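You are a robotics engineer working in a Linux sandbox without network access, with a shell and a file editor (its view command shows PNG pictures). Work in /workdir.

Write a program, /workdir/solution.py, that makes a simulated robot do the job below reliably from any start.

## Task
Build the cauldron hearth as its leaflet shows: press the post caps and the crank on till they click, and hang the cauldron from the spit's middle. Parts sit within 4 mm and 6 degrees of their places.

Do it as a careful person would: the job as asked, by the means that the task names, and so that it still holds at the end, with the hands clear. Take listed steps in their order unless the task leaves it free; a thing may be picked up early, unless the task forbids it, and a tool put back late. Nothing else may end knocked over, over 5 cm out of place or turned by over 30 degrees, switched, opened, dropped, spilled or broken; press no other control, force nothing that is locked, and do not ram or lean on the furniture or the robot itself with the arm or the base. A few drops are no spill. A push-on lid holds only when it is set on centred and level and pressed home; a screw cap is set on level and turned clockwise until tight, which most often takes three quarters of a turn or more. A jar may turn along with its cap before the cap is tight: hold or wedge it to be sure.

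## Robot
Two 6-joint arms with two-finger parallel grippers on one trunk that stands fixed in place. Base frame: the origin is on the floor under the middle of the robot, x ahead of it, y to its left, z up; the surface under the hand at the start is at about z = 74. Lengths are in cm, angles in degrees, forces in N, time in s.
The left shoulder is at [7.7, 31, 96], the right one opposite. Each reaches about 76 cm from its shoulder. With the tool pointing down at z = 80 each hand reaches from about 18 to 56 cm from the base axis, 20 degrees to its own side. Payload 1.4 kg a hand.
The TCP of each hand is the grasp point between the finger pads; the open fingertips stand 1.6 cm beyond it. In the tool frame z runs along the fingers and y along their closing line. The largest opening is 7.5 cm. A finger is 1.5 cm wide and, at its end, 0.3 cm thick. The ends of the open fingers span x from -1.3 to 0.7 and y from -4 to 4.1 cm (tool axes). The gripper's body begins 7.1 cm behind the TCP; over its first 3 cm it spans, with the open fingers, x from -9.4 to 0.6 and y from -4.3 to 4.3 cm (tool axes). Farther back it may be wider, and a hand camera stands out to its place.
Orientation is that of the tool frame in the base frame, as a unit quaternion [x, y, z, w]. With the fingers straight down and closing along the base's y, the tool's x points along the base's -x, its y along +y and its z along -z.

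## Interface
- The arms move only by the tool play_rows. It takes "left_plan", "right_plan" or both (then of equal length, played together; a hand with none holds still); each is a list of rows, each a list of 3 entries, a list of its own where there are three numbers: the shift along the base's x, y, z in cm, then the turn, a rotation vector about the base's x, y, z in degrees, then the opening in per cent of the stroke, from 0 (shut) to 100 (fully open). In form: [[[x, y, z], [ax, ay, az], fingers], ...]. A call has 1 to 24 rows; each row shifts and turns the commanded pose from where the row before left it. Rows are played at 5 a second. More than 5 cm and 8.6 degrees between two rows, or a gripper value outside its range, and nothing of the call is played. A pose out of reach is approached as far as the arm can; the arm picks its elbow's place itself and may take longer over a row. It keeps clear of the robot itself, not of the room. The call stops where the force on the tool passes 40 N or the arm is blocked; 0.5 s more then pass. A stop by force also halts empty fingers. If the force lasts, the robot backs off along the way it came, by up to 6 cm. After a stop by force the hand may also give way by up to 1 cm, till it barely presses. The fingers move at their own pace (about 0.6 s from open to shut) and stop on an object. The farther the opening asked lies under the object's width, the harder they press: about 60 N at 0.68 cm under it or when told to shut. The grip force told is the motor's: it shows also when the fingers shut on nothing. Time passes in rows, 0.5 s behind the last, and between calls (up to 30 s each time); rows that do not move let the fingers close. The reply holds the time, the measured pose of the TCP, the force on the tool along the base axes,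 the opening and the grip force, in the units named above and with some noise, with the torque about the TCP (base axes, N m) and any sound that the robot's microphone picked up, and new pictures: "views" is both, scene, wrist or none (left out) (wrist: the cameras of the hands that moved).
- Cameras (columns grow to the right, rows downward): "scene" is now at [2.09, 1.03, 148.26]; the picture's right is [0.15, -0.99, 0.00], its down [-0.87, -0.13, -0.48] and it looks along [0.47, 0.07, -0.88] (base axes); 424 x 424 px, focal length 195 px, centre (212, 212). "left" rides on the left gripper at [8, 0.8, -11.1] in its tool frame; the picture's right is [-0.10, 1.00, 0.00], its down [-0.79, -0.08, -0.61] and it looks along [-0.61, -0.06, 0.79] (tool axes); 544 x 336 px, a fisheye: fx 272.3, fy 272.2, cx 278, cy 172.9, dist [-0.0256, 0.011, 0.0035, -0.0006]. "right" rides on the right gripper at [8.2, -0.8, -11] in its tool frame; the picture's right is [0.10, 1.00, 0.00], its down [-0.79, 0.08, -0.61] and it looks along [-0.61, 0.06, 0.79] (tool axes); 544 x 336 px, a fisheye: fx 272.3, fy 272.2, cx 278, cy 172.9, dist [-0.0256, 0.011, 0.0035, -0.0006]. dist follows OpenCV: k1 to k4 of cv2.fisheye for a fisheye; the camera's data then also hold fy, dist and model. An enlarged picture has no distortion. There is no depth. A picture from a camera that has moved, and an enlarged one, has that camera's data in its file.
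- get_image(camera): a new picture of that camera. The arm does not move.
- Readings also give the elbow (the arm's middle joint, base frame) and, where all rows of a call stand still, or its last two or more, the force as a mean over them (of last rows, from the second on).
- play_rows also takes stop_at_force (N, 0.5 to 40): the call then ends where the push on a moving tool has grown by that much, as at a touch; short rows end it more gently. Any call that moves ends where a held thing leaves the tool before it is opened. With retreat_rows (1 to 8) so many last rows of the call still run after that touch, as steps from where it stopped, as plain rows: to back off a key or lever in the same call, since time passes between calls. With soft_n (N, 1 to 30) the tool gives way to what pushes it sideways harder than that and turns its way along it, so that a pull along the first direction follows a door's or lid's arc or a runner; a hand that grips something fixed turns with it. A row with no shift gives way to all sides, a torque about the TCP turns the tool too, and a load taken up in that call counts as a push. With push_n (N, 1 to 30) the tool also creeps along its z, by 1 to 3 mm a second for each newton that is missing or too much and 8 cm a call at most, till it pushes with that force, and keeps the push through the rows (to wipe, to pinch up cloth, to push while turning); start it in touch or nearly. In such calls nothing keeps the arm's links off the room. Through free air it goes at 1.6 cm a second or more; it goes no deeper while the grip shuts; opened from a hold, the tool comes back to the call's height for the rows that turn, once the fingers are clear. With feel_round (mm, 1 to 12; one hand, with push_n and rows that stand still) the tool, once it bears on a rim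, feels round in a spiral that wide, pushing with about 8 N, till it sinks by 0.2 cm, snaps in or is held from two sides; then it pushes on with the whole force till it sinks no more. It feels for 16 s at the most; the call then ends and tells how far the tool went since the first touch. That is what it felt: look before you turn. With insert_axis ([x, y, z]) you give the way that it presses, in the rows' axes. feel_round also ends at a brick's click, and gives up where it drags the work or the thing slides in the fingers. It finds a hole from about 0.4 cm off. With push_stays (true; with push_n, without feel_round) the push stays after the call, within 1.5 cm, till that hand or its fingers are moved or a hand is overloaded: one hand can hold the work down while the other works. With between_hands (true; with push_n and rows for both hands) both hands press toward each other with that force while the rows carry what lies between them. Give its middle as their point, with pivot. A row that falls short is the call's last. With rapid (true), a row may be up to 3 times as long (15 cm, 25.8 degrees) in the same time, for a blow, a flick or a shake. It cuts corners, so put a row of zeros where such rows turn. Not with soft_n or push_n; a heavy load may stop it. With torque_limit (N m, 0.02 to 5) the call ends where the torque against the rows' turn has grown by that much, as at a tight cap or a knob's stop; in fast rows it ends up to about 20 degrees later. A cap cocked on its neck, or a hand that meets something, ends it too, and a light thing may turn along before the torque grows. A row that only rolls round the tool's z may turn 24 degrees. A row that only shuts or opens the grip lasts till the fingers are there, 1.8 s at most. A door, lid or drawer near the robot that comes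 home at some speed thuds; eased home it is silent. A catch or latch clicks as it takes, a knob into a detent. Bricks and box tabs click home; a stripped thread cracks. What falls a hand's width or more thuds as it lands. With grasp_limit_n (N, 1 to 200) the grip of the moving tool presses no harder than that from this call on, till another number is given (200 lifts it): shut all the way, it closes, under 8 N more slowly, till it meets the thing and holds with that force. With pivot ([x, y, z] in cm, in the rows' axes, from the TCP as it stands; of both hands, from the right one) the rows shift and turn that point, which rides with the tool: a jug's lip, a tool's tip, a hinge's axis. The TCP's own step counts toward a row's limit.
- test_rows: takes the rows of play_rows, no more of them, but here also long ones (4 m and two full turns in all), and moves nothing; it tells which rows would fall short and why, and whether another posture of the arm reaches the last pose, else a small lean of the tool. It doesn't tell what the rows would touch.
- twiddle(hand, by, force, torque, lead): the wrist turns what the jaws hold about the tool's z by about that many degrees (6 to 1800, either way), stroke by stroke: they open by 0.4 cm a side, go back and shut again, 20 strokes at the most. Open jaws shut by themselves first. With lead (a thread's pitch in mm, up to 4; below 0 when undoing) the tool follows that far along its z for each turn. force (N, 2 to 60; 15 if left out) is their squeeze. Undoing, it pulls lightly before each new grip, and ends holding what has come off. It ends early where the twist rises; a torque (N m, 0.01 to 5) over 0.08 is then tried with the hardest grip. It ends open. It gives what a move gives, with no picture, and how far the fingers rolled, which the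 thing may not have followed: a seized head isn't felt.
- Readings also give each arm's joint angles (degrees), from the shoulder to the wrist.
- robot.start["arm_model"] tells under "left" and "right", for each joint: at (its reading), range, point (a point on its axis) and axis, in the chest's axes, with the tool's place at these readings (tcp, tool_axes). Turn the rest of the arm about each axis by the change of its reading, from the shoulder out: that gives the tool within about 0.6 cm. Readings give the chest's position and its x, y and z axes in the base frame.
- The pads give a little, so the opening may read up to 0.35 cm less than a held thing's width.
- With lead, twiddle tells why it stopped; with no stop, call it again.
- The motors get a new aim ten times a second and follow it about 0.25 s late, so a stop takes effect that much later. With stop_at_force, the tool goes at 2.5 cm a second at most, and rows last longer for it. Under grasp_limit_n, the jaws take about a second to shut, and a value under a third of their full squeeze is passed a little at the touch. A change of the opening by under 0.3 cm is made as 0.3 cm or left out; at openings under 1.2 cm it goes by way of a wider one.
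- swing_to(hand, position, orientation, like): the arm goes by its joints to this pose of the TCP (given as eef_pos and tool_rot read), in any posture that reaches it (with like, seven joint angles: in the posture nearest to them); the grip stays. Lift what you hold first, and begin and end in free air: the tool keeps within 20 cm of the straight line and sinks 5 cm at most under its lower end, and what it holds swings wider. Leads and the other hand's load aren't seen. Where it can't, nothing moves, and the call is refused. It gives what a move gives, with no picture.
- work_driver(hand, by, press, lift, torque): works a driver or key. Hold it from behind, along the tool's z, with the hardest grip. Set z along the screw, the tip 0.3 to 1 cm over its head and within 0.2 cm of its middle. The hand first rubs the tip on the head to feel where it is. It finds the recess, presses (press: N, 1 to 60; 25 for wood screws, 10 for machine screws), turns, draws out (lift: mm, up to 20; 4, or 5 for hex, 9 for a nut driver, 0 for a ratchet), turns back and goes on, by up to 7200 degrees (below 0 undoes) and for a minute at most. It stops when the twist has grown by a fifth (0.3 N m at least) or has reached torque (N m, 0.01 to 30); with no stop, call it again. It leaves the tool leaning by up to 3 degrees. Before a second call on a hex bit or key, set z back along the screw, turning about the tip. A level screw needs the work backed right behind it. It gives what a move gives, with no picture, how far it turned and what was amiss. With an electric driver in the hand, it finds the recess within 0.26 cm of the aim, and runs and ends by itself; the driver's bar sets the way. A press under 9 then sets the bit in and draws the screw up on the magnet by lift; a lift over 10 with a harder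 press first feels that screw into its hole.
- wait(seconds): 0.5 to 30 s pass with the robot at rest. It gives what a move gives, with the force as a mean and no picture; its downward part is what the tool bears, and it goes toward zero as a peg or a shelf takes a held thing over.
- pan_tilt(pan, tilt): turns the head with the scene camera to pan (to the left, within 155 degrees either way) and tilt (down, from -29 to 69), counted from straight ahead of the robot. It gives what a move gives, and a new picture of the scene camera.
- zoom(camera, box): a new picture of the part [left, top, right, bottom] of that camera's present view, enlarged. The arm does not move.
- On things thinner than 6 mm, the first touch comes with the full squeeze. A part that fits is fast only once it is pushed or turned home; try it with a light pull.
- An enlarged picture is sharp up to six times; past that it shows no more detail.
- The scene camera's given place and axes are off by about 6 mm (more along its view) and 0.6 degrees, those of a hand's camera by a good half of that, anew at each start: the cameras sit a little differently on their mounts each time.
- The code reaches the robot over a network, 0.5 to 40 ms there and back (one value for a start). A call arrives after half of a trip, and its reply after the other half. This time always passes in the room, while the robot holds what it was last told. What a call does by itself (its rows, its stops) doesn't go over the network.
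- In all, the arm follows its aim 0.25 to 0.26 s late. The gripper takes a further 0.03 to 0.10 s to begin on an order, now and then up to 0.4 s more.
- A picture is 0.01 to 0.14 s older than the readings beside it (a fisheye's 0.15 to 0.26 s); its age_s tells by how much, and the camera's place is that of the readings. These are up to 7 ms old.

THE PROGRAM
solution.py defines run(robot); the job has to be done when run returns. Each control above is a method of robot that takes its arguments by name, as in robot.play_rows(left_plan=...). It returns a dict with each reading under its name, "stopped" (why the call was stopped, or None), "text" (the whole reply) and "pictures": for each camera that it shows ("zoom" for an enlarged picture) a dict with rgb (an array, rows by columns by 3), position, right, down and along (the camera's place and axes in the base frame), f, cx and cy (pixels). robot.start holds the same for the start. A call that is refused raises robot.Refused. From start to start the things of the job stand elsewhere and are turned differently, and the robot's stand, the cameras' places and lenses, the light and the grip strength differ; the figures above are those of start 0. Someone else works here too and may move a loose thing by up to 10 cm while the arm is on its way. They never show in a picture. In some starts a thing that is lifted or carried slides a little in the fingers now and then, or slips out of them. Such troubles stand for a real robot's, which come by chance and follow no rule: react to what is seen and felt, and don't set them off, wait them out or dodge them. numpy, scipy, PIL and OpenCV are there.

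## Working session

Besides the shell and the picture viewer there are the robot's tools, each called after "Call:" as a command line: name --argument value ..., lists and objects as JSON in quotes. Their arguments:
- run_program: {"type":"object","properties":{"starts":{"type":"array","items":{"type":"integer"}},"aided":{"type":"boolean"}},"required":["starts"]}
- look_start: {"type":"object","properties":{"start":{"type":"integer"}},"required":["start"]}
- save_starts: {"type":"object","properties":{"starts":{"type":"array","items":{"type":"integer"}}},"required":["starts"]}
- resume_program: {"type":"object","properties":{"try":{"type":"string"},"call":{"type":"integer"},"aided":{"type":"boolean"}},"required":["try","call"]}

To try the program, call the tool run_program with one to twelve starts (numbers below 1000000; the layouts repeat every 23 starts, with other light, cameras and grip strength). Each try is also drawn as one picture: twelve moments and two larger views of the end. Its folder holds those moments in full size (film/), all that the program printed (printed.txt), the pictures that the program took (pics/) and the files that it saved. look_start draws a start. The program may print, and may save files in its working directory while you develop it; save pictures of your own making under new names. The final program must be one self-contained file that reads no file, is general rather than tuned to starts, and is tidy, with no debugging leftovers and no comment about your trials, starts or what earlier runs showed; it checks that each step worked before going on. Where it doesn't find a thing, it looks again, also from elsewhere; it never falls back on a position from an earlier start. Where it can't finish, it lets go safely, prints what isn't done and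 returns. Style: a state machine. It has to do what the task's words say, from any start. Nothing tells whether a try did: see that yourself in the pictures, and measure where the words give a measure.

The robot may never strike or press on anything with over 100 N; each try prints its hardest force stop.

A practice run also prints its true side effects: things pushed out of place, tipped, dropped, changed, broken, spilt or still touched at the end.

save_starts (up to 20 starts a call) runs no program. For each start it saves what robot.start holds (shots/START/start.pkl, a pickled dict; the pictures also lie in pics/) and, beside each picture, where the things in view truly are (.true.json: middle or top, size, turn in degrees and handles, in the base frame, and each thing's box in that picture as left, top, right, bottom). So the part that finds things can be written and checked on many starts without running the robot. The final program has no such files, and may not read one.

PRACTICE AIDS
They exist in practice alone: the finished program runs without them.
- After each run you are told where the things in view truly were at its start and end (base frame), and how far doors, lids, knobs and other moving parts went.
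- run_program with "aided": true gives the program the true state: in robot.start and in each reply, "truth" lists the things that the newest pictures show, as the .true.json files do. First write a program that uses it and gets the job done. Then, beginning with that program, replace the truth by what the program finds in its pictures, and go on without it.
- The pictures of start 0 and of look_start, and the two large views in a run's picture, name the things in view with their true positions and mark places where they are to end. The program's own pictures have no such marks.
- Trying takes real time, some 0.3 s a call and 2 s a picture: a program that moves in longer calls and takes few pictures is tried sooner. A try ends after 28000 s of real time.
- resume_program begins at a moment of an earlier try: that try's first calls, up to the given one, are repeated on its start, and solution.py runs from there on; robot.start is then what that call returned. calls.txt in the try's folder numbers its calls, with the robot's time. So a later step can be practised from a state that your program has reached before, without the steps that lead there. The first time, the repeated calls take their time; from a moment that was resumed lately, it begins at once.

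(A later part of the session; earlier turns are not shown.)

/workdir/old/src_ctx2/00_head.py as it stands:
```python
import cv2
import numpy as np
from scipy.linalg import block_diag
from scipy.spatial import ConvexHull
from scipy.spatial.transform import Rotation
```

```bash
cd /workdir; cat src/00_head.py src/10_geometry.py src/30_kit.py
```

```text
from functools import cached_property
from itertools import chain

import cv2
import numpy as np
from scipy.linalg import block_diag
from scipy.sparse.csgraph import dijkstra
from scipy.spatial import ConvexHull, cKDTree
from scipy.spatial.transform import Rotation

# ---------------------------------------------------------------- geometry

EX, EY, EZ = np.eye(3)


def unit(v):
    v = np.asarray(v, float)
    return v / np.maximum(np.linalg.norm(v, axis=-1, keepdims=True), 1e-12)


def turn(axis, degrees):
    return cv2.Rodrigues(unit(axis) * np.radians(degrees))[0]


def rotvec(R):
    return Rotation.from_matrix(R).as_rotvec()


def turn_onto(a, b):
    """The shortest rotation that takes direction a to direction b."""
    a, b = unit(a), unit(b)
    axis = np.cross(a, b)
    if np.linalg.norm(axis) < 1e-9:
        axis = np.cross(a, EX if abs(a[0]) < 0.9 else EY)
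    return turn(axis, angle(a, b))


def angle(a, b):
    return float(np.degrees(np.arccos(np.clip(unit(a) @ unit(b), -1, 1))))


def pose(R=np.eye(3), p=(0, 0, 0)):
    """One pose, or a stack of them."""
    T = np.zeros((np.shape(R)[:-2] or np.shape(p)[:-1]) + (4, 4))
    T[..., :3, :3], T[..., :3, 3], T[..., 3, 3] = R, p, 1
    return T


def shift(*p):
    return pose(p=np.ravel(p))


def inverse(T):
    R = T[..., :3, :3].swapaxes(-1, -2)
    return pose(R, -(R @ T[..., :3, 3:])[..., 0])


def carry(T, points):
    """Points moved by one pose, or by each of a stack."""
    turned = np.asarray(points, float) @ T[..., :3, :3].swapaxes(-1, -2)
    return turned + (T[..., None, :3, 3] if np.ndim(points) > 1 else T[..., :3, 3])


def twist(A, B):
    """Shift (cm) and turn (radians) that take pose B to pose A, in the outer axes."""
    return np.r_[A[:3, 3] - B[:3, 3], rotvec(A[:3, :3] @ B[:3, :3].T)]


def nudge(T, x):
    return pose(cv2.Rodrigues(np.array(x[3:], float))[0] @ T[:3, :3], T[:3, 3] + x[:3])


def gap(A, B):
    """Distance (cm) and angle (degrees) between two poses."""
    x = twist(A, B)
    return float(np.linalg.norm(x[:3])), float(np.degrees(np.linalg.norm(x[3:])))


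def spread(cm, degrees, axes=None):
    """Covariance of a pose; either figure may be given for each of the three axes."""
    sigma = np.r_[np.broadcast_to(cm, 3), np.radians(np.broadcast_to(degrees, 3))]
    M = np.kron(np.eye(2), np.eye(3) if axes is None else axes)
    return (M * sigma ** 2) @ M.T


class Solid:
    """A convex piece of a shape."""

    def __init__(self, points, colour):
        hull = ConvexHull(points)
        self.colour = colour
        self.points = hull.points[hull.vertices]
        _, first, face = np.unique(np.round(hull.equations, 3) + 0.0, axis=0,
                                   return_index=True, return_inverse=True)
        face = face.ravel()
        self.planes = hull.equations[first]
        self.centre = (self.points.min(0) + self.points.max(0)) / 2
        self.radius = np.linalg.norm(self.points - self.centre, axis=1).max()
        edges = []
        for f, neighbours in enumerate(hull.neighbors):
            for k, g in enumerate(neighbours):
                if f < g and face[f] != face[g]:
                    a, b = hull.points[np.delete(hull.simplices[f], k)]
                    edges += pieces(a, b, hull.equations[f, :3], hull.equations[g, :3])
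        self.edges = np.array(edges)
        self.triangles, self.normals = hull.points[hull.simplices], hull.equations[:, :3]


def pieces(a, b, n0, n1):
    """An edge with its two face normals, cut into lengths of 3 cm at most."""
    ends = np.linspace(a, b, int(np.linalg.norm(np.subtract(b, a)) / 3) + 2)
    return [np.array([p, q, n0, n1], float) for p, q in zip(ends, ends[1:])]


def circle(radius, z=0.0, n=24, centre=(0, 0), phase=0.0):
    a = np.radians(phase) + np.arange(n) * 2 * np.pi / n
    return np.c_[centre[0] + radius * np.cos(a), centre[1] + radius * np.sin(a), np.full(n, z)]


def rectangle(x, y, z, centre=(0, 0)):
    return np.array([[centre[0] + i * x / 2, centre[1] + j * y / 2, z]
                     for i, j in ((1, 1), (-1, 1), (-1, -1), (1, -1))])


def directions(n):
    """Unit vectors spread evenly over the sphere."""
    k = np.arange(n) + 0.5
    z, a = 1 - 2 * k / n, k * np.pi * (3 - 5 ** 0.5)
    return np.c_[np.sqrt(1 - z * z) * np.cos(a), np.sqrt(1 - z * z) * np.sin(a), z]


def box(x, y, z, colour, T=None):
    """A block between the given limits on each axis."""
    corners = [[i, j, k] for i in x for j in y for k in z]
    return Solid(carry(pose() if T is None else T, corners), colour)


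def prism(outline, z, colour, T=None):
    """A convex outline in the xy plane, drawn out between two heights."""
    return Solid(carry(pose() if T is None else T, [[*p[:2], k] for p in outline for k in z]), colour)


def band(inner, outer, z, colour, n):
    """A flat ring in n pieces."""
    a, b = circle(inner, 0, n), circle(outer, 0, n)
    return [prism([a[i - 1], b[i - 1], a[i], b[i]], z, colour) for i in range(n)]


def lathe(profile, colour, T=None, n=24):
    """A body of revolution about z, from (radius, z) pairs."""
    points = np.vstack([circle(r, z, n) if r else [[0, 0, z]] for r, z in profile])
    return Solid(carry(pose() if T is None else T, points), colour)


def ball(radius, height, centre, colour, n=16):
    a = np.linspace(0, np.pi, n // 2 + 1)
    profile = [(round(radius * np.sin(t), 9), height * np.cos(t)) for t in a]
    return lathe(profile, colour, shift(centre), n)


def rod(a, b, radius, colour, n=16):
    d = np.subtract(b, a)
    return lathe([(radius, 0), (radius, np.linalg.norm(d))], colour, pose(turn_onto(EZ, d), a), n)


OUTLINE, RIM, JOINT = range(3)


def mark(points, normal=EZ, kind=RIM, closed=True):
    """Lines on a face: the rim of a hole (listed anticlockwise) or a dark joint."""
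    points = list(points)
    ends = zip(points, points[1:] + points[:1] if closed else points[1:])
    return [(e, kind) for a, b in ends for e in pieces(a, b, normal, normal)]


class Shape:
    """Convex pieces and the lines drawn on them."""

    def __init__(self, solids, marks=()):
        self.solids = solids
        self.points = np.vstack([s.points for s in solids])
        self.centre = (self.points.min(0) + self.points.max(0)) / 2
        self.radius = np.linalg.norm(self.points - self.centre, axis=1).max()
        edges = np.concatenate([s.edges for s in solids])
        middle, n0, n1 = edges[:, :2].mean(1), edges[:, 2], edges[:, 3]
        bare = np.minimum(self.distance(middle + 0.03 * n0 - 0.01 * n1, 0.1),
                          self.distance(middle + 0.03 * n1 - 0.01 * n0, 0.1)) > 0
        self.edges = np.concatenate([edges[bare]] + [e[None] for e, _ in marks])
        self.kind = np.array([OUTLINE] * bare.sum() + [k for _, k in marks])
        self.sharp = (self.edges[:, 2] * self.edges[:, 3]).sum(1) < 0.6

    def surface(self, spacing):
        """Points about evenly spread over the outside, their normals, colours and the area of each."""
        triangles = np.concatenate([s.triangles for s in self.solids])
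        normals = np.concatenate([s.normals for s in self.solids])
        colours = np.array([s.colour for s in self.solids for _ in s.normals])
        sides = triangles[:, 1:] - triangles[:, :1]
        total = np.cumsum(np.linalg.norm(np.cross(sides[:, 0], sides[:, 1]), axis=1) / 2)
        k = np.searchsorted(total, np.arange(0.5, total[-1] / spacing ** 2 - 0.5) * spacing ** 2)
        u = np.outer(np.arange(len(k)), (0.7548777, 0.5698403)) % 1
        u = np.where(u.sum(1, keepdims=True) > 1, 1 - u, u)
        points = triangles[k, 0] + (u[:, :, None] * sides[k]).sum(1)
        bare = self.distance(points + 0.02 * normals[k], 0.1) > 0
        return points[bare], normals[k][bare], colours[k][bare], spacing ** 2

    @cached_property
    def dots(self):
        """Points that stand for the shape in tests of clearance."""
        points, _, _, area = self.surface(0.5)
        return self.surface(max(0.25, np.sqrt(len(points) * area / 3000)))[0]

    def blocks(self, eye, points, margin=0.0):
        """Which sight lines from eye to the points (in the shape's frame) pass through it."""
        length = np.linalg.norm(points - eye, axis=1)
        rays = (points - eye) / length[:, None]
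        length = length - 0.04 - 2 * margin
        hit = np.zeros(len(points), bool)
        for s in self.solids:
            to = s.centre - eye
            along = rays @ to
            reach = s.radius + margin
            near = np.flatnonzero(~hit & (to @ to - along ** 2 < reach ** 2) & (along - reach < length))
            if len(near):
                height = s.planes[:, :3] @ eye + s.planes[:, 3] - margin + 0.01
                slope = rays[near] @ s.planes[:, :3].T
                t = -height / np.where(np.abs(slope) < 1e-9, 1e-9, slope)
                enter = np.where(slope < 0, t, 0).max(1)
                leave = np.where(slope >= 0, t, np.inf).min(1)
                hit[near] = enter < np.minimum(leave, length[near])
        return hit

    def distance(self, points, limit=2.0):
        """About how far each point (in the shape's frame) lies outside it, up to a limit."""
        best = np.full(len(points), limit)
        close = np.flatnonzero(((points - self.centre) ** 2).sum(1) < (self.radius + limit) ** 2)
        for s in self.solids if len(close) else ():
            near = close[((points[close] - s.centre) ** 2).sum(1) < (s.radius + limit) ** 2]
            if len(near):
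                d = (points[near] @ s.planes[:, :3].T + s.planes[:, 3]).max(1)
                best[near] = np.minimum(best[near], d)
        return best


class Frame:
    """A pose, perhaps riding on another one, with the shape that sits there."""

    def __init__(self, T, parent=None, shape=None, margin=0.0):
        self.local, self.parent, self.shape, self.margin = T, parent, shape, margin

    @property
    def T(self):
        return self.local if self.parent is None else self.parent.T @ self.local

    @T.setter
    def T(self, T):
        self.local = T if self.parent is None else inverse(self.parent.T) @ T

    def attach(self, parent):
        T = self.T
        self.parent = parent
        self.T = T

    def rides_on(self, other):
        return self is other or (self.parent is not None and self.parent.rides_on(other))


# ---------------------------------------------------------------- the kit

# Heights below the slab's top, and the lower edge of the forks above it.
BOARD_Z, TABLE_Z, HOLE_DEPTH, RECESS_DEPTH = -2.2, -3.1, 1.6, 0.5
POST_LENGTH, FORK_DEPTH, CAP_DEPTH = 16.2, 1.8, 0.8
SPIT_HEIGHT, HOOK_HEIGHT = 13.2, 9.32
RECESS, TOADSTOOL_HOLE, PUMPKIN_HOLE = (2.8, 0.0), (-4.8, -3.0), (-4.4, -9.0)
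SOCKETS, WOODPILE = ((2.8, 7.5), (2.8, -7.5)), (-4.4, 6.55)
BOARD_EDGES, MAT_EDGES, TABLE_FRONT = ((-18, 12), (-33, 33)), ((-21.2, 15), (-26.8, 26.8)), -23.3
ALONG_Y = turn(EX, -90)
# How far along the pads a part may be held, and the drawback of each.
PADS = ((0.4, 0.0), (0.9, 0.4), (1.25, 2.0))


def slab_shape():
    marks = mark(circle(1.88, 0, 12, RECESS))
    for hole in (TOADSTOOL_HOLE, PUMPKIN_HOLE):
        marks += mark(circle(0.54, 0, 12, hole))
    for socket in SOCKETS:
        marks += mark(rectangle(2.06, 1.26, 0, socket))
    holes = [(RECESS, 2.1), (TOADSTOOL_HOLE, 0.8), (PUMPKIN_HOLE, 0.8)] + [(s, 1.4) for s in SOCKETS]
    joints = [((x, y, 0), (x, y + 1, 0)) for x in (4.44, 2.22, 0, -2.22, -6.58) for y in np.arange(-11.5, 11)]
    rows = (7.5, 6.6, 4.4, 2.2, 0, -2.2, -4.4, -6.6, -7.5)
    for i, (far, near) in enumerate(zip(rows, rows[1:])):
        joints += [((far - 0.2, y, 0), (near + 0.2, y, 0)) for y in np.arange(-9 - 1.5 * (i % 2), 11, 3)]
    for joint in joints:
        if all(np.hypot(p[0] - x, p[1] - y) > r for p in joint for (x, y), r in holes):
            marks += mark(joint, kind=JOINT, closed=False)
    pins = [rod((x, y, 0), (x, y, 2.4), 0.2, "black", 8) for x in (-2.78, -6.02) for y in (8.25, 4.85)]
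    return Shape([box((-7.5, 7.5), (-12, 12), (BOARD_Z, 0), "slab")] + pins, marks)


def holder_shapes():
    """The stands and cradles on the board, and the brackets round the slab."""
    blocks = [(7.8, 30, 3.2, 2.4, 1.5), (7.8, 24.2, 2.4, 3.2, 1.5), (7, -18.4, 4.7, 1.9, 1.0),
              (7, -23.9, 6.2, 1.9, 1.0), (-13.3, -17.5, 2.1, 2.1, 1.2), (-12.8, -24, 2.1, 2.1, 1.2),
              (0.4, -30, 1.0, 2.0, 1.7), (-6.6, -30, 1.0, 2.0, 1.7)]
    blocks += [(7 * i, 11.5 * j, 2.4, 2.4, 1.0) for i in (1, -1) for j in (1, -1)]
    return [Shape([prism(rectangle(a, b, 0, (x, y)), (BOARD_Z, BOARD_Z + h), "holder")]) for x, y, a, b, h in blocks]


def bevelled(x, y, z, bevel, colour, centre=(0, 0)):
    """A block whose upper edges are chamfered."""
    layers = [(x, y, z[0]), (x, y, z[1] - bevel), (x - 2 * bevel, y - 2 * bevel, z[1])]
    return Solid(np.vstack([rectangle(*layer, centre) for layer in layers]), colour)


def flame_shape():
    return Shape([lathe([(1.75, 0), (1.75, 1.88), (1.63, 2.0)], "white", n=32),
                  lathe([(0.28, 2.0), (0.45, 2.55), (0.27, 3.3), (0, 3.8)], "orange", n=12)])


def ring_shape():
    profile = [(0.68, 0), (1, 0.41), (1, 1.03), (0.54, 1.34)]
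    stone = np.vstack([circle(r, z, 12) for r, z in profile]) * (0.5, 0.625, 1.026) + (2.43, 0, 0)
    return Shape([Solid(stone @ R.T, "grey") for R in spins(30)] + band(1.92, 2.56, (0, 0.64), "grey", 24))


def log_shape():
    return Shape([lathe([(0.6, -2.7), (0.7, -2.6), (0.7, 2.6), (0.6, 2.7)], "bark")])


def toadstool_shape():
    return Shape([lathe([(0.5, 0), (0.5, 3.54)], "white"),
                  lathe([(1.36, 3.54), (1.36, 3.89), (1.08, 4.52), (0.5, 4.91), (0, 5.0)], "red")])


def pumpkin_shape():
    body = [(0.73, 1.65), (1.49, 2.0), (1.67, 2.64), (1.67, 3.25), (1.34, 3.87), (0.84, 4.02)]
    return Shape([lathe([(0.5, 0), (0.5, 1.65)], "holder"), lathe(body, "orange"),
                  lathe([(0.19, 4.0), (0.19, 4.7)], "black", n=8)])


def post_shape():
    fork = (POST_LENGTH - FORK_DEPTH, POST_LENGTH)
    prongs = [bevelled(0.55, 1.2, fork, 0.13, "wood", (x, 0)) for x in (0.725, -0.725)]
    return Shape([box((-1, 1), (-0.6, 0.6), (0, fork[0]), "wood")] + prongs)


def cap_shape():
    return Shape([bevelled(2.8, 2.0, (0, 1.34), 0.19, "brass"), ball(0.44, 0.44, (0, 0, 1.8), "brass")])


def spit_shape():
    """z runs from the middle toward the knob."""
    collars = [(6.4, 0.61, 0.37, 0.27), (-6.4, 0.61, 0.37, 0.27), (0.7, 0.68, 0.32, 0.12),
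               (-0.7, 0.68, 0.32, 0.12), (-8.57, 0.62, 0.26, 0.12)]
    solids = [lathe([(0.28, -11.6), (0.4, -11.45), (0.4, 8.8)], "steel", n=16),
              lathe([(0.4, 8.8), (0.8, 9.12), (0.8, 10.31), (0.5, 10.62)], "steel")]
    return Shape(solids + [lathe([(0.4, z - foot), (r, z - top), (r, z + top), (0.4, z + foot)], "steel", n=16)
                           for z, r, foot, top in collars])


def gear_shape(radius, teeth, spokes, colour):
    faces, root, window = (-0.39, 0.39), radius - 0.3, radius - 0.71
    tooth = [(root - 0.03, -0.2), (root - 0.03, 0.2), (radius, -0.07), (radius, 0.07)]
    solids = [lathe([(0.74, z) for z in faces], colour, n=20)] + band(window, root, faces, colour, teeth)
    solids += [prism(tooth, faces, colour, pose(turn(EZ, 360 * (i + 0.5) / teeth))) for i in range(teeth)]
    solids += [box((0.6, window + 0.1), (-0.19, 0.19), faces, colour, pose(turn(EZ, 360 * i / spokes)))
               for i in range(spokes)]
    return Shape(solids, [m for z in faces for m in mark(circle(0.44, z, 16), np.sign(z) * EZ)])


def crank_shape():
    """z leaves the socket's mouth, x runs along the arm."""
    handle = [(0.63, -4.03), (0.8, -3.86), (0.8, -1.71), (0.63, -1.61)]
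    return Shape([lathe([(0.8, -1.61), (0.8, 0)], "black"), box((0, 2.92), (-0.46, 0.46), (-1.61, -1.11), "black"),
                  lathe(handle, "red", shift(2.82, 0, 0))], mark(circle(0.43, 0, 16)))


def cauldron_shape():
    """The bail spans y, the hook opens toward x."""
    half = [(0, 2.61, 4.27), (0, 2.28, 5.53), (0, 1.36, 6.5)]
    bail = half + [(0, 0, 6.89)] + [(x, -y, z) for x, y, z in half[::-1]]
    bow = [(-0.78 * np.cos(a), 0, 9.12 + 0.78 * np.sin(a)) for a in np.radians([0, 40, 80, 120, 160])]
    hook = [(0, 0, 6.89), (-0.78, 0, 7.92)] + bow + [(0.89, 0, 8.77)]
    wires = [rod(a, b, 0.18, "black", 8) for line in (bail, hook) for a, b in zip(line, line[1:])]
    return Shape([lathe([(1.79, 0), (2.66, 1.1), (2.81, 2.11), (2.65, 3.03), (2.17, 3.94)], "black"),
                  lathe([(2.17, 3.94), (2.48, 4.25), (2.48, 4.45)], "black"),
                  lathe([(2.0, 4.4), (2.0, 4.46)], "brew")] + wires)


def spins(step, axis=EZ):
    return [turn(axis, a) for a in np.arange(0, 360, step)]


class Kind:
    """One sort of part.

    keys are the colours to look for; twins are the turns that leave it looking the same; rests are the
    directions that point up when it lies still; pinches are (point, closing line, width, drawback);
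    phases are the turns about z that only its finer features tell apart."""

    def __init__(self, name, shape, keys, twins, rests, pinches, phases=()):
        self.name, self.shape, self.keys, self.phases = name, shape, keys.split(), phases
        self.twins = np.array(twins)
        self.round = len(twins) > 2
        self.rests = unit(rests)
        self.ups = np.concatenate([self.rests @ R.T for R in self.twins])
        self.stands = self.rests[0, 2] > 0.9 and self.twins[:, 2, 2].min() > 0
        self.skin = Skin(shape)
        self.height = np.ptp(shape.points @ self.rests.T, axis=0).max()
        self.pinches = pinches

    @cached_property
    def grips(self):
        rolls = pose(np.array(spins(10, EY)))
        grips = [(pose(turn_onto(EY, line), point) @ roll @ shift(0, 0, -pad), width, drawback + shallow)
                 for point, line, width, drawback in self.pinches for pad, shallow in PADS for roll in rolls]
        return Grips(self, *map(np.array, zip(*grips))).workable()

    def way_up(self, R):
        """Which of the rests each of these turns is nearest to."""
        return (R[:, 2] @ self.ups.T).argmax(1) % len(self.rests)

    def nearest(self, T, like):
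        """The twin of pose T that is turned most like another pose."""
        R = T[:3, :3] @ self.twins
        R = R[(R * like[:3, :3]).sum((1, 2)).argmax()]
        return pose(turn_onto(like[:3, 2], R[:, 2]) @ like[:3, :3] if self.round else R, T[:3, 3])

    def apart(self, A, B):
        """How far (cm) two poses differ, once twins are allowed for."""
        marks = self.shape.centre + self.shape.radius / 2 * np.vstack([np.eye(3), -np.eye(3)])
        return float(np.linalg.norm(carry(self.nearest(B, A), marks) - carry(A, marks), axis=1).max())


def make_kinds():
    whirl, half_turns, alone = spins(15), spins(180), [np.eye(3)]
    both_ways = whirl + [turn(EX, 180) @ R for R in whirl]
    sides = [EX, -EX, EY, -EY]

    def across(z, width, drawback=0.0, lines=(EY,), x=0.0):
        return [((x, 0, z), line, width, drawback) for line in lines]

    def gear(name, radius, teeth, spokes, colour):
        return Kind(name, gear_shape(radius, teeth, spokes, colour), colour, both_ways, [EZ, EY],
                    across(0, 2 * radius) + across(0.4, 2 * radius, 0.5))

    all_round = [R @ EY for R in spins(30)]
    kinds = [
        Kind("flame", flame_shape(), "white", whirl, [EZ, EX, (1, 0, -0.97)],
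             across(1.1, 3.5) + across(1.5, 3.5, 0.5)),
        Kind("ring", ring_shape(), "grey", whirl, [EZ, -EZ], across(0.7, 5.75) + across(0.95, 5.75, 0.5), (8, 15, 22)),
        Kind("log", log_shape(), "bark", both_ways, [EX], across(0, 5.4, 0, [EZ]) + across(0, 1.4)),
        Kind("toadstool", toadstool_shape(), "red", whirl, [EZ, (1, 0, 0.24)],
             across(3.72, 2.72) + across(2.6, 1.0, 1.5)),
        Kind("pumpkin", pumpkin_shape(), "orange", whirl, [EZ, (1, 0, 0.5), EX, (1, 0, -1.3)],
             across(2.95, 3.3) + across(0.7, 1.0, 2)),
        Kind("post", post_shape(), "wood", half_turns, sides,
             [p for z in np.arange(4, 14.1, 2) for p in across(z, 1.2, z / 3 - 1) + across(z, 2.0, z / 3 - 1, [EX])]),
        Kind("spit", spit_shape(), "steel", whirl, [(1, 0, -0.01)],
             [p for z in (-3.6, -2.2, 2.2, 3.6) for p in across(z, 0.8, abs(z - 1.5) / 4)]),
        Kind("cap", cap_shape(), "brass", half_turns,
             [EZ] + sides + [(0, 1, -0.68), (0, -1, -0.68), (1, 0, -1.05), (-1, 0, -1.05)],
             across(0.7, 2.8, 0, [EX]) + across(0.7, 2.0) + across(1.0, 2.0, 0.5)),
        gear("big gear", 2.52, 28, 5, "brass"),
        gear("little gear", 1.75, 20, 3, "copper"),
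        Kind("crank", crank_shape(), "red", alone, [EY, -EY, (0.7, 0, 1), (0.4, 0, -1)],
             across(-0.55, 1.6, 0, all_round) + across(-2.8, 1.6, 1, all_round, 2.82)),
        Kind("cauldron", cauldron_shape(), "brew black", alone,
             [EZ, (1, 0, -0.3), (-1, 0, -0.3), (0, 1, -0.36), (0, -1, -0.36)],
             across(2.1, 5.62, 0, all_round) + across(4.35, 4.96, 1, all_round), range(20, 360, 20))]
    return {kind.name: kind for kind in kinds}
```

```bash
cd /workdir; cat src/35_world.py src/40_kinematics.py src/45_hand.py
```

```text
# ---------------------------------------------------------------- what stands on the table

SLAB_TOP = 77.1
KEY_HEIGHTS = {"brew": 2.3, "black": 0.0}
LEAFLET_SIZE, LEAFLET_LEAN = (42.0, 30.5), 27.0


def varied(worth, ways, n):
    """The n best, counting against each the better ones that lie the same way up."""
    order = np.argsort(-worth)
    way = ways[order]
    rank = np.array([(way[:i] == w).sum() for i, w in enumerate(way)])
    return order[np.argsort(0.02 * rank - worth[order])[:n]]


class Part(Frame):
    """A part of the kit; its parent is the slab, or the hand that holds it."""

    def __init__(self, kind, parent, local=None):
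        super().__init__(pose() if local is None else local, parent, kind.shape, 0.05)
        self.kind, self.seat = kind, None
        self.found = self.sure = local is not None
        self.doubt = spread(0.3, 3)

    @property
    def middle(self):
        return carry(self.T, self.shape.centre)


class World:
    """The slab, the things fixed around it and the parts."""

    def __init__(self, kinds):
        self.kinds, self.rng, self.tones = kinds, np.random.default_rng(0), {}
        self.slab = slab = Frame(shift(45, 0, SLAB_TOP), shape=slab_shape())
        self.holders = [Frame(pose(), slab, shape, 0.1) for shape in holder_shapes()]
        self.board = Frame(pose(), slab, Shape([box(*BOARD_EDGES, (TABLE_Z, BOARD_Z), "board")]))
        width, height = LEAFLET_SIZE
        self.leaflet = Frame(pose(turn(EY, LEAFLET_LEAN), (16, 0, TABLE_Z)), slab,
                             Shape([box((0, 0.4), (-width / 2, width / 2), (0, height), "paper")]), 0.3)
        racked = [("post", np.eye(3), (7.8, 30, BOARD_Z)), ("post", turn(EZ, 90), (7.8, 24.2, BOARD_Z)),
                  ("spit", turn(EY, 90), (-3, -30, -0.6)), ("crank", ALONG_Y, (-2.5, -19, -1.4)),
                  ("big gear", ALONG_Y, (7, -23.9, 0.3)), ("little gear", ALONG_Y, (7, -18.4, -0.45))]
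        racked += [("log", turn(EZ, 12 * k) @ ALONG_Y, (-13.8, 9.5 * k, -1.5)) for k in (1, 0, -1)]
        self.parts = [Part(kinds[name], slab, pose(R, p)) for name, R, p in racked]
        self.parts += [Part(kinds[name], slab)
                       for name in ("cauldron", "pumpkin", "toadstool", "cap", "cap", "flame", "ring")]

    def things(self, but=None):
        """All that may hide something or be in the way, the robot aside."""
        return [self.slab, self.leaflet] + self.holders + [p for p in self.parts if p.found and p is not but]

    def headroom(self):
        """How high the parts may stand whose places aren't known."""
        return max([p.kind.height for p in self.parts if not p.found], default=0.0)

    def level(self, points):
        """Height of the table, the board or the slab under these points."""
        x, y, _ = np.moveaxis(carry(inverse(self.slab.T), points), -1, 0)
        (near, far), (right, left) = BOARD_EDGES
        z = np.where((x > near) & (x < far) & (y > right) & (y < left), BOARD_Z, TABLE_Z)
        return SLAB_TOP + np.where((np.abs(x) < 7.5) & (np.abs(y) < 12), 0.0, z)

    def on_table(self, points):
        x, y, _ = np.moveaxis(carry(inverse(self.slab.T), points), -1, 0)
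        behind = carry(inverse(self.leaflet.T), points)
        screened = (behind[..., 0] > -0.5) & (np.abs(behind[..., 1]) < LEAFLET_SIZE[0] / 2 + 3)
        return (x > TABLE_FRONT - 0.5) & (x < 30) & (np.abs(y) < 56) & ~screened

    def balance(self, view, usual):
        """The tone that the board has in this view, judged from all the bare ground in it."""
        pixels = np.stack(np.meshgrid(*[np.linspace(8, n - 8, 22) for n in view.size]), -1).reshape(-1, 2)
        pixels = pixels[view.rays(pixels)[:, 2] < -0.15]
        tones = []
        for colour, z in (("slab", 0), ("board", BOARD_Z), ("table", TABLE_Z)) if len(pixels) else ():
            points = view.at_height(pixels, SLAB_TOP + z + 0.1)
            x, y, _ = carry(inverse(self.slab.T), points).T
            use = (np.abs(self.level(points) - SLAB_TOP - z) < 0.1) & self.on_table(points)
            use &= (colour != "table") | (np.abs(y) > 33) | (x > 15)
            use[use] = ~view.hidden(points[use], self.things())
            if use.any():
                tones += list(view.sample(pixels[use]) - PALETTE[colour][0])
        tones = np.reshape(tones, (-1, 3))
        if usual is not None:
            tones = tones[np.abs(tones - usual)[:, 1:].max(1) < 0.15]
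        if len(tones) < 25:
            return usual
        return np.float32([np.percentile(tones[:, 0], 65), *np.median(tones[:, 1:], axis=0)])

    def colours(self, view, part=None):
        if view.balance is None:
            view.balance = self.balance(view, self.tones.get(view.source))
            self.tones.setdefault(view.source, view.balance)
        return Colours(view, self.things(part)[1:], self.slab)

    def find_slab(self, view):
        """Lay the slab on the dark grey oblong that its edges and joints fit best."""
        steps = np.arange(-80, 81) / 2
        grid = np.stack(np.meshgrid(steps, steps, [0.0], indexing="ij"), -1)[:, :, 0]
        guesses, given = [], view.camera.T
        for yaw in range(-30, 31, 6):
            points = carry(pose(turn(EZ, yaw), (45, 0, SLAB_TOP)), grid)
            warmth = view.sample(view.project(points)).sum(2)
            contrast = cv2.blur(warmth, (61, 43)) - cv2.blur(warmth, (49, 31))
            contrast[np.hypot(grid[..., 0], grid[..., 1]) > 25] = -9
            best = np.unravel_index(contrast.argmax(), contrast.shape)
            guesses.append((-contrast[best], yaw, points[best]))
        for _, yaw, point in sorted(guesses, key=lambda g: g[0])[:5]:
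            self.slab.T, view.camera.T = pose(turn(EZ, yaw), point), given
            free = [Free(self.slab, spread((2, 2, 0.001), (0.001, 0.001, 5))), Free(view.camera, spread(0.6, 0.2))]
            for reach in (27, 9):
                edges = [Edges(view, self.slab, [])]
                take_shift(edges, best_shift(edges, reach), free[0])
            if fit([(view, self.slab)], free, [], (10, 8, 6, 4, 3, 2), 700)[0].support() > 0.6:
                return True
        return False

    def find_leaflet(self, view):
        """Stand the leaflet where pale paper meets the table along its foot and its lower sides."""
        half = LEAFLET_SIZE[0] / 2
        border = [(0, y, 0, 0, -1) for y in np.linspace(1 - half, half - 1, 14)]
        border = np.array(border + [(0, k * half, z, k, 0) for k in (1, -1) for z in np.arange(1, 8)])
        outward = np.c_[np.zeros(len(border)), border[:, 3:]]
        places = np.stack(np.meshgrid(np.arange(13, 30, 0.5), np.arange(-16, 16, 0.5), [TABLE_Z]), -1).reshape(-1, 3)
        strange = np.minimum(np.linalg.norm((view.tone - view.balance - np.float32(PALETTE["slab"][0]))[..., 1:], axis=2), 0.3)
        best = (-np.inf, None)
        for yaw in range(-24, 25, 2):
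            R = turn(EZ, yaw) @ turn(EY, LEAFLET_LEAN)
            outside, inside = [view.sample(view.project(carry(self.slab.T, places[:, None] + (border[:, :3] + k * outward) @ R.T)),
                                           strange).sum(1) for k in (0.5, -0.5)]
            i = (outside - inside).argmax()
            best = max(best, (outside[i] - inside[i], pose(R, places[i])), key=lambda b: b[0])
        self.leaflet.local = best[1]

    def drop(self, kind, R, p):
        """The same poses, lowered or raised till they rest on the ground, and how odd each would be."""
        points = kind.skin.points[::2] @ R.transpose(0, 2, 1) + p[:, None]
        level = self.level(points)
        slant = np.arccos(np.minimum((R[:, 2] @ kind.ups.T).max(1), 1))
        oddness = np.minimum(slant / 0.3, 1) * np.where(np.ptp(level, axis=1) > 0, 0.02, 0.12)
        oddness += 0.06 * (R[:, 2] @ kind.rests[0] < 0.8) * kind.stands
        return p + np.outer((level - points[..., 2]).max(1), EZ), oddness

    def search(self, part, maps, spot, reach=0.8):
        """The few poses of a part about a spot that best agree with the colours in some views."""
        kind, rng = part.kind, self.rng
        centre = kind.shape.centre

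        def rate(R, middle, lift, blur):
            p, oddness = self.drop(kind, R, middle - R @ centre)
            p = p + np.outer(lift, EZ)
            worth = sum(m.score(kind.skin, R, p, blur)[0] for m in maps) / len(maps) / kind.skin.area
            return worth - oddness - 0.15 * lift, p

        R = [turn(EZ, rng.uniform(0, 360)) @ turn_onto(kind.rests[i % len(kind.rests) * (i % 3 > 0)], EZ)
             for i in range(500)]
        R = np.concatenate([R, Rotation.random(400, rng).as_matrix()])
        middle, lift = spot + rng.normal(0, reach / 2, (len(R), 3)), np.zeros(len(R))
        worth, p = rate(R, middle, lift, 0.4)
        for keep, size, blur in ((48, 1.0, 0.3), (32, 0.7, 0.3), (24, 0.5, 0.15), (16, 0.3, 0.1), (12, 0.2, 0.0),
                                 (12, 0.1, 0.0), (12, 0.05, 0.0)):
            best = np.repeat(varied(worth, kind.way_up(R), keep), 30)
            noise = rng.normal(0, size, (len(best), 7)) * (np.arange(len(best)) % 30 > 0)[:, None]
            noise[:, 3:5] *= rng.random((len(best), 1)) < 0.5
            R = Rotation.from_rotvec(noise[:, 3:6] * 0.6 / max(1, kind.shape.radius / 4)).as_matrix() @ R[best]
            middle = middle[best] + noise[:, :3] * 0.7
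            lift = np.maximum(lift[best] + 0.6 * noise[:, 6] * (len(maps) > 1), 0)
            worth, p = rate(R, middle, lift, blur)
            best = worth.reshape(-1, 30).argmax(1) + 30 * np.arange(keep)
            R, middle, lift, worth, p = R[best], middle[best], lift[best], worth[best], p[best]
        poses = []
        for i in np.argsort(-worth):
            T = pose(R[i], p[i])
            if worth[i] > 0.1 and worth[i] > worth.max() - 0.15 and all(kind.apart(T, U) > 0.3 for U in poses):
                poses.append(T)
        return poses[:6]

    def locate(self, part, maps, spot, guesses=(), reach=0.8):
        """Set a part to its likeliest pose about a spot; returns its colour agreement and edge support."""
        views, others = [m.view for m in maps], self.things(part)
        hands = [Free(view.camera.parent, view.doubt) for view in views[1:]]

        def settle(T):
            part.T = T
            free = Free(part, spread((0.3, 0.3, 0.1 * len(maps)), 6))
            edges = fit([(v, part) for v in views], [free] + hands, others, (12, 8, 5, 3)[-2 - len(maps):], 200)
            R, p = part.T[None, :3, :3], part.T[None, :3, 3]
            area, whole = np.sum([m.score(part.kind.skin, R, p) for m in maps], axis=0).ravel()
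            backing = support(edges) * min(1, 1.5 * sum(map(len, edges)) / (sum(e.own for e in edges) + 1))
            worth = area / len(maps) / part.kind.skin.area + 0.5 * len(maps) * backing - self.drop(part.kind, R, p)[1][0]
            result = worth, area / whole, backing, part.T, free.covariance + spread(0.2, 2)
            for hand in hands:
                hand.reset()
            return result

        fits = [(-9, 0.0, 0.0, part.T, part.doubt)] + [settle(T) for T in [*guesses, *self.search(part, maps, spot, reach)]]
        _, _, backing, T, _ = max(fits, key=lambda f: f[0])
        fits += [settle(T @ pose(turn(EZ, a))) for a in part.kind.phases if backing > 0.2 and hands]
        _, agreement, backing, part.T, part.doubt = max(fits, key=lambda f: f[0])
        vacant = all(np.linalg.norm(p.middle - part.middle) > 1.2 for p in self.parts if p.found and p is not part)
        return agreement, backing * (vacant and self.on_table(part.middle))

    def spots(self, part, colours):
        """Places in a view where a part may lie, the likeliest first."""
        kind = part.kind
        spots = [s for key in kind.keys for s in colours.spots(key, SLAB_TOP + KEY_HEIGHTS.get(key, -1.1), kind.skin.area)]
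        return [point for _, point in sorted(spots, key=lambda s: -s[0]) if self.on_table(point)]


# ---------------------------------------------------------------- kinematics

DOWN = np.diag([-1.0, 1.0, -1.0])
WRIST = np.array([-4.4, 0.0, -16.63])
UPPER_ARM, FOREARM, WRIST_LINK = 26.4, np.array([24.5, 0.0, 6.0]), 7.4
JOINT_AXES = np.array([EZ, EY, EY, EY, EX, EZ])
CROSS = np.cross(np.eye(3), JOINT_AXES[:, None])
SQUARE = np.array([0.0, 0.0, 90.0, 90.0, 90.0, 0.0])
LOWEST = np.array([-148.0, -88.0, 2.0, -88.0, 2.0, -118.0])
HIGHEST = np.array([173.0, 118.0, 175.0, 88.0, 178.0, 118.0])


def aim(yaw=0.0, pitch=0.0, roll=0.0):
    """A tool that points down, pitched away from the robot and turned about the vertical."""
    return turn(EZ, yaw) @ turn(EY, -pitch) @ turn(EX, roll) @ DOWN


class Chain:
    """Forward and inverse kinematics of one arm; side is 1 for the left one, -1 for the right."""

    def __init__(self, side):
        self.foot = np.array([6.0, 30.0 * side, 96.0])
        self.sense = np.array([-side, 1, 1, 1, side, side], float)

    def links(self, q):
        """A point on each joint's axis, the axes, and the pose of the TCP; for one posture or a stack."""
        a = np.radians((q - SQUARE) * self.sense)[..., None, None] * np.ones((3, 3))
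        turns = np.eye(3) + np.sin(a) * CROSS + (1 - np.cos(a)) * (CROSS @ CROSS)
        R, p = np.eye(3), self.foot
        points, axes = np.zeros((2,) + q.shape + (3,))
        for k, step in enumerate((2 * EX, UPPER_ARM * EZ, FOREARM, -WRIST_LINK * EZ, 0 * EZ, -DOWN @ WRIST)):
            points[..., k, :], axes[..., k, :] = p, R @ JOINT_AXES[k] * self.sense[k]
            R = R @ turns[..., k, :, :]
            p = p + R @ step
        return points, axes, pose(R @ DOWN, p)

    def forward(self, q):
        return self.links(q)[2]

    def torques(self, q, point, force):
        """The joints' torques (N m) with which a point of the tool bears with a force."""
        points, axes, T = self.links(q)
        return np.cross(axes, carry(T, point) - points) @ force / 100

    def inverse(self, T):
        """Joint angles for a pose or a stack of poses; not a number where out of reach."""
        R = T[..., :3, :3]
        w = T[..., :3, 3] + R @ WRIST - self.foot
        swing = np.arctan2(w[..., 1], w[..., 0])
        c, s = np.cos(swing)[..., None], np.sin(swing)[..., None]
        M = R @ DOWN
        out, side, up = c * M[..., 0, :] + s * M[..., 1, :], c * M[..., 1, :] - s * M[..., 0, :], M[..., 2, :]
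        pitch = np.arctan2(out[..., 2], up[..., 2])
        lean = np.arcsin(np.clip(-side[..., 2], -1, 1))
        roll = np.arctan2(side[..., 0], side[..., 1])
        x = np.hypot(w[..., 0], w[..., 1]) - 2 + WRIST_LINK * np.sin(pitch)
        z = w[..., 2] + WRIST_LINK * np.cos(pitch)
        lower = np.linalg.norm(FOREARM)
        cosine = (x * x + z * z - UPPER_ARM ** 2 - lower ** 2) / (2 * UPPER_ARM * lower)
        bend = np.arccos(np.where(np.abs(cosine) < 1, cosine, np.nan))
        shoulder = np.arctan2(x, z) - np.arctan2(lower * np.sin(bend), UPPER_ARM + lower * cosine)
        elbow = bend - np.arctan2(FOREARM[0], FOREARM[2])
        a = np.stack([swing, shoulder, elbow, pitch - shoulder - elbow, lean, roll], -1)
        q = SQUARE + self.sense * np.degrees(a)
        q[..., 3] = (q[..., 3] + 180) % 360 - 180
        return q


def leeway(q):
    """How far (degrees) a posture keeps from the joints' ends and from a stretched elbow."""
    room = np.minimum(q - LOWEST, HIGHEST - q)
    room[..., 2] = np.minimum(room[..., 2], (q[..., 2] - 27) / 2)
    return np.nan_to_num(room.min(-1), nan=-99.0)


class Calibration:
    """What lies between an arm's readings and the truth, learnt from its camera's views of the slab.

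    The unknowns: joint offsets (6), sag under the hand's weight (6), the foot's place and tilt (6)
    and the camera's seat on the hand (6)."""

    PLAY = np.radians([0.13, 0.08, 0.08, 0.14, 0.14, 0.14])

    def __init__(self, chain, mount):
        self.chain, self.seat = chain, mount
        self.x, self.views = np.zeros(24), []
        self.prior = block_diag(np.diag(np.radians([1.5, 1.5, 1.5, 3, 3, 4]) ** 2),
                                np.diag(np.radians([0.01, 0.2, 0.2, 0.4, 0.4, 0.3]) ** 2),
                                spread(0.8, (0.15, 0.15, 0.01)), spread(0.3, 0.4))
        self.covariance = self.prior.copy()

    @property
    def mount(self):
        return nudge(self.seat, self.x[18:])

    def loads(self, q):
        points, axes, T = self.chain.links(q)
        lever = np.cross(carry(T, [(-3, 0, -8)]) - points, -EZ)
        return (lever * axes).sum(-1) / (10, 30, 30, 10, 10, 10)

    def errors(self, q):
        return np.degrees(self.x[:6] + self.x[6:12] * self.loads(q))

    def stand(self):
        foot = shift(self.chain.foot)
        return nudge(foot, self.x[12:18]) @ inverse(foot)

    def truth(self, q):
        return self.stand() @ self.chain.forward(q + self.errors(q))

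    def posture(self, T):
        """The readings at which the hand truly has this pose."""
        q = self.chain.inverse(inverse(self.stand()) @ T)
        return q - self.errors(q - np.degrees(self.x[:6]))

    def jacobian(self, q, point):
        """How a frame at this point of the hand moves with each unknown, and the play's covariance."""
        points, axes, T = self.chain.links(q + self.errors(q))
        joints = np.c_[np.cross(axes, point - points), axes].T
        foot = np.eye(6)
        foot[:3, 3:] = np.cross(np.eye(3), point - self.chain.foot).T
        play = (joints * self.PLAY ** 2) @ joints.T + spread(0.03, 0.04)
        return np.c_[joints, joints * self.loads(q), foot, np.kron(np.eye(2), T[:3, :3])], play

    def doubt(self, q):
        """Covariance of the hand's true pose in this posture."""
        J, play = self.jacobian(q, self.truth(q)[:3, 3])
        return J[:, :18] @ self.covariance[:18, :18] @ J[:, :18].T + play

    def novelty(self, q):
        """How much a view from this posture would teach."""
        J, play = self.jacobian(q, self.truth(q)[:3, 3])
        return np.linalg.slogdet(np.eye(6) + np.linalg.solve(play, J @ self.covariance @ J.T))[1]

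    def learn(self, q, camera, covariance):
        """Take in one measured pose of the camera."""
        self.views.append((q, camera, covariance))
        for _ in range(3 if len(self.views) < 4 else 1):
            H = np.linalg.inv(self.prior)
            b = -H @ self.x
            for posture, seen, noise in self.views:
                J, play = self.jacobian(posture, seen[:3, 3])
                miss = twist(seen, self.truth(posture) @ self.mount)
                W = np.linalg.inv(noise + play)
                if len(self.views) > 4:
                    W = W / (1 + miss @ W @ miss / 25)
                H, b = H + J.T @ W @ J, b + J.T @ W @ miss
            self.covariance = np.linalg.inv(H)
            self.x = self.x + self.covariance @ b


# ---------------------------------------------------------------- the shape of the hand

STROKE = 7.5
# Sections of a finger in the tool frame: z, the x of its slanted back, its thickness.
FINGER = np.array([(1.6, -0.5, 0.3), (-0.9, -3.0, 0.7), (-3.1, -5.2, 1.7), (-4.7, -7.5, 2.5), (-5.3, -9.6, 2.6),
                   (-6.4, -9.6, 2.6)])
FINGER_FRONT = 0.65


def finger_shape(side):
    rows = [[(x, side * y, z) for x in (FINGER_FRONT, back) for y in (0, thick)] for z, back, thick in FINGER]
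    return Shape([Solid(np.array(a + b), "black") for a, b in zip(rows, rows[1:])])


def palm_shape():
    return Shape([box((-9.4, 0.9), (-4.4, 4.4), (-8.8, -6.4), "black"),
                  rod((-4.4, 0, -8.8), (-4.4, 0, -19), 3.2, "black", 8), rod((0, 0, -10), (7, 0, -13), 1.0, "black", 6)])


def hand_balls():
    """Balls that fill the shut hand: x, y, z, radius, and the share of the opening by which each moves."""
    balls, z = [], FINGER[0, 0] - 0.15
    while z > FINGER[-1, 0]:
        back, thick = (np.interp(-z, -FINGER[:, 0], FINGER[:, k]) for k in (1, 2))
        r = thick / 2
        pitch = max(0.4, 1.3 * r)
        balls += [(x, side * r, z, r, side / 2) for side in (1, -1)
                  for x in np.linspace(back + r, FINGER_FRONT - r, int((FINGER_FRONT - back) / pitch) + 1)]
        z -= pitch
    balls += [(x, y, -7.6, 1.6, 0) for x in np.linspace(-8.4, -0.4, 5) for y in np.linspace(-3.4, 3.4, 4)]
    balls += [(-4.4, 0, z, 3.3, 0) for z in (-10.5, -13, -15.5)] + [(-8.3, 0, -10, 2.2, 0)]
    balls += [(8.6, y, -11.9, 2.0, 0) for y in (-0.8, 0.8)] + [(x, 0, -10 - x / 3, 1.6, 0) for x in (1, 3.5, 6)]
    return np.array(balls)


BALLS = hand_balls()
PIECES = finger_shape(1), finger_shape(-1), palm_shape()


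def hand_centres(T, opening):
    """Where the hand's balls lie in a stack of poses, each with its own opening."""
    return carry(T, BALLS[:, :3]) + (BALLS[:, 4] * np.reshape(opening, (-1, 1)))[..., None] * T[:, None, :3, 1]


def arm_balls(chain, q):
    """Centres and radii of balls that cover the wrist and the forearm in a stack of postures."""
    points, axes, _ = chain.links(q)
    elbow, knuckle, wrist = points[:, 2], points[:, 3], points[:, 4]
    centres = [wrist + k * axes[:, 4] for k in (-7, -3.5, 0, 3.5, 7)]
    centres += [(wrist + knuckle) / 2] + [knuckle + t * (elbow - knuckle) for t in (0, 0.2, 0.4, 0.6)]
    return np.stack(centres, 1), np.array([3.8] * 5 + [5.5] * 5)
```

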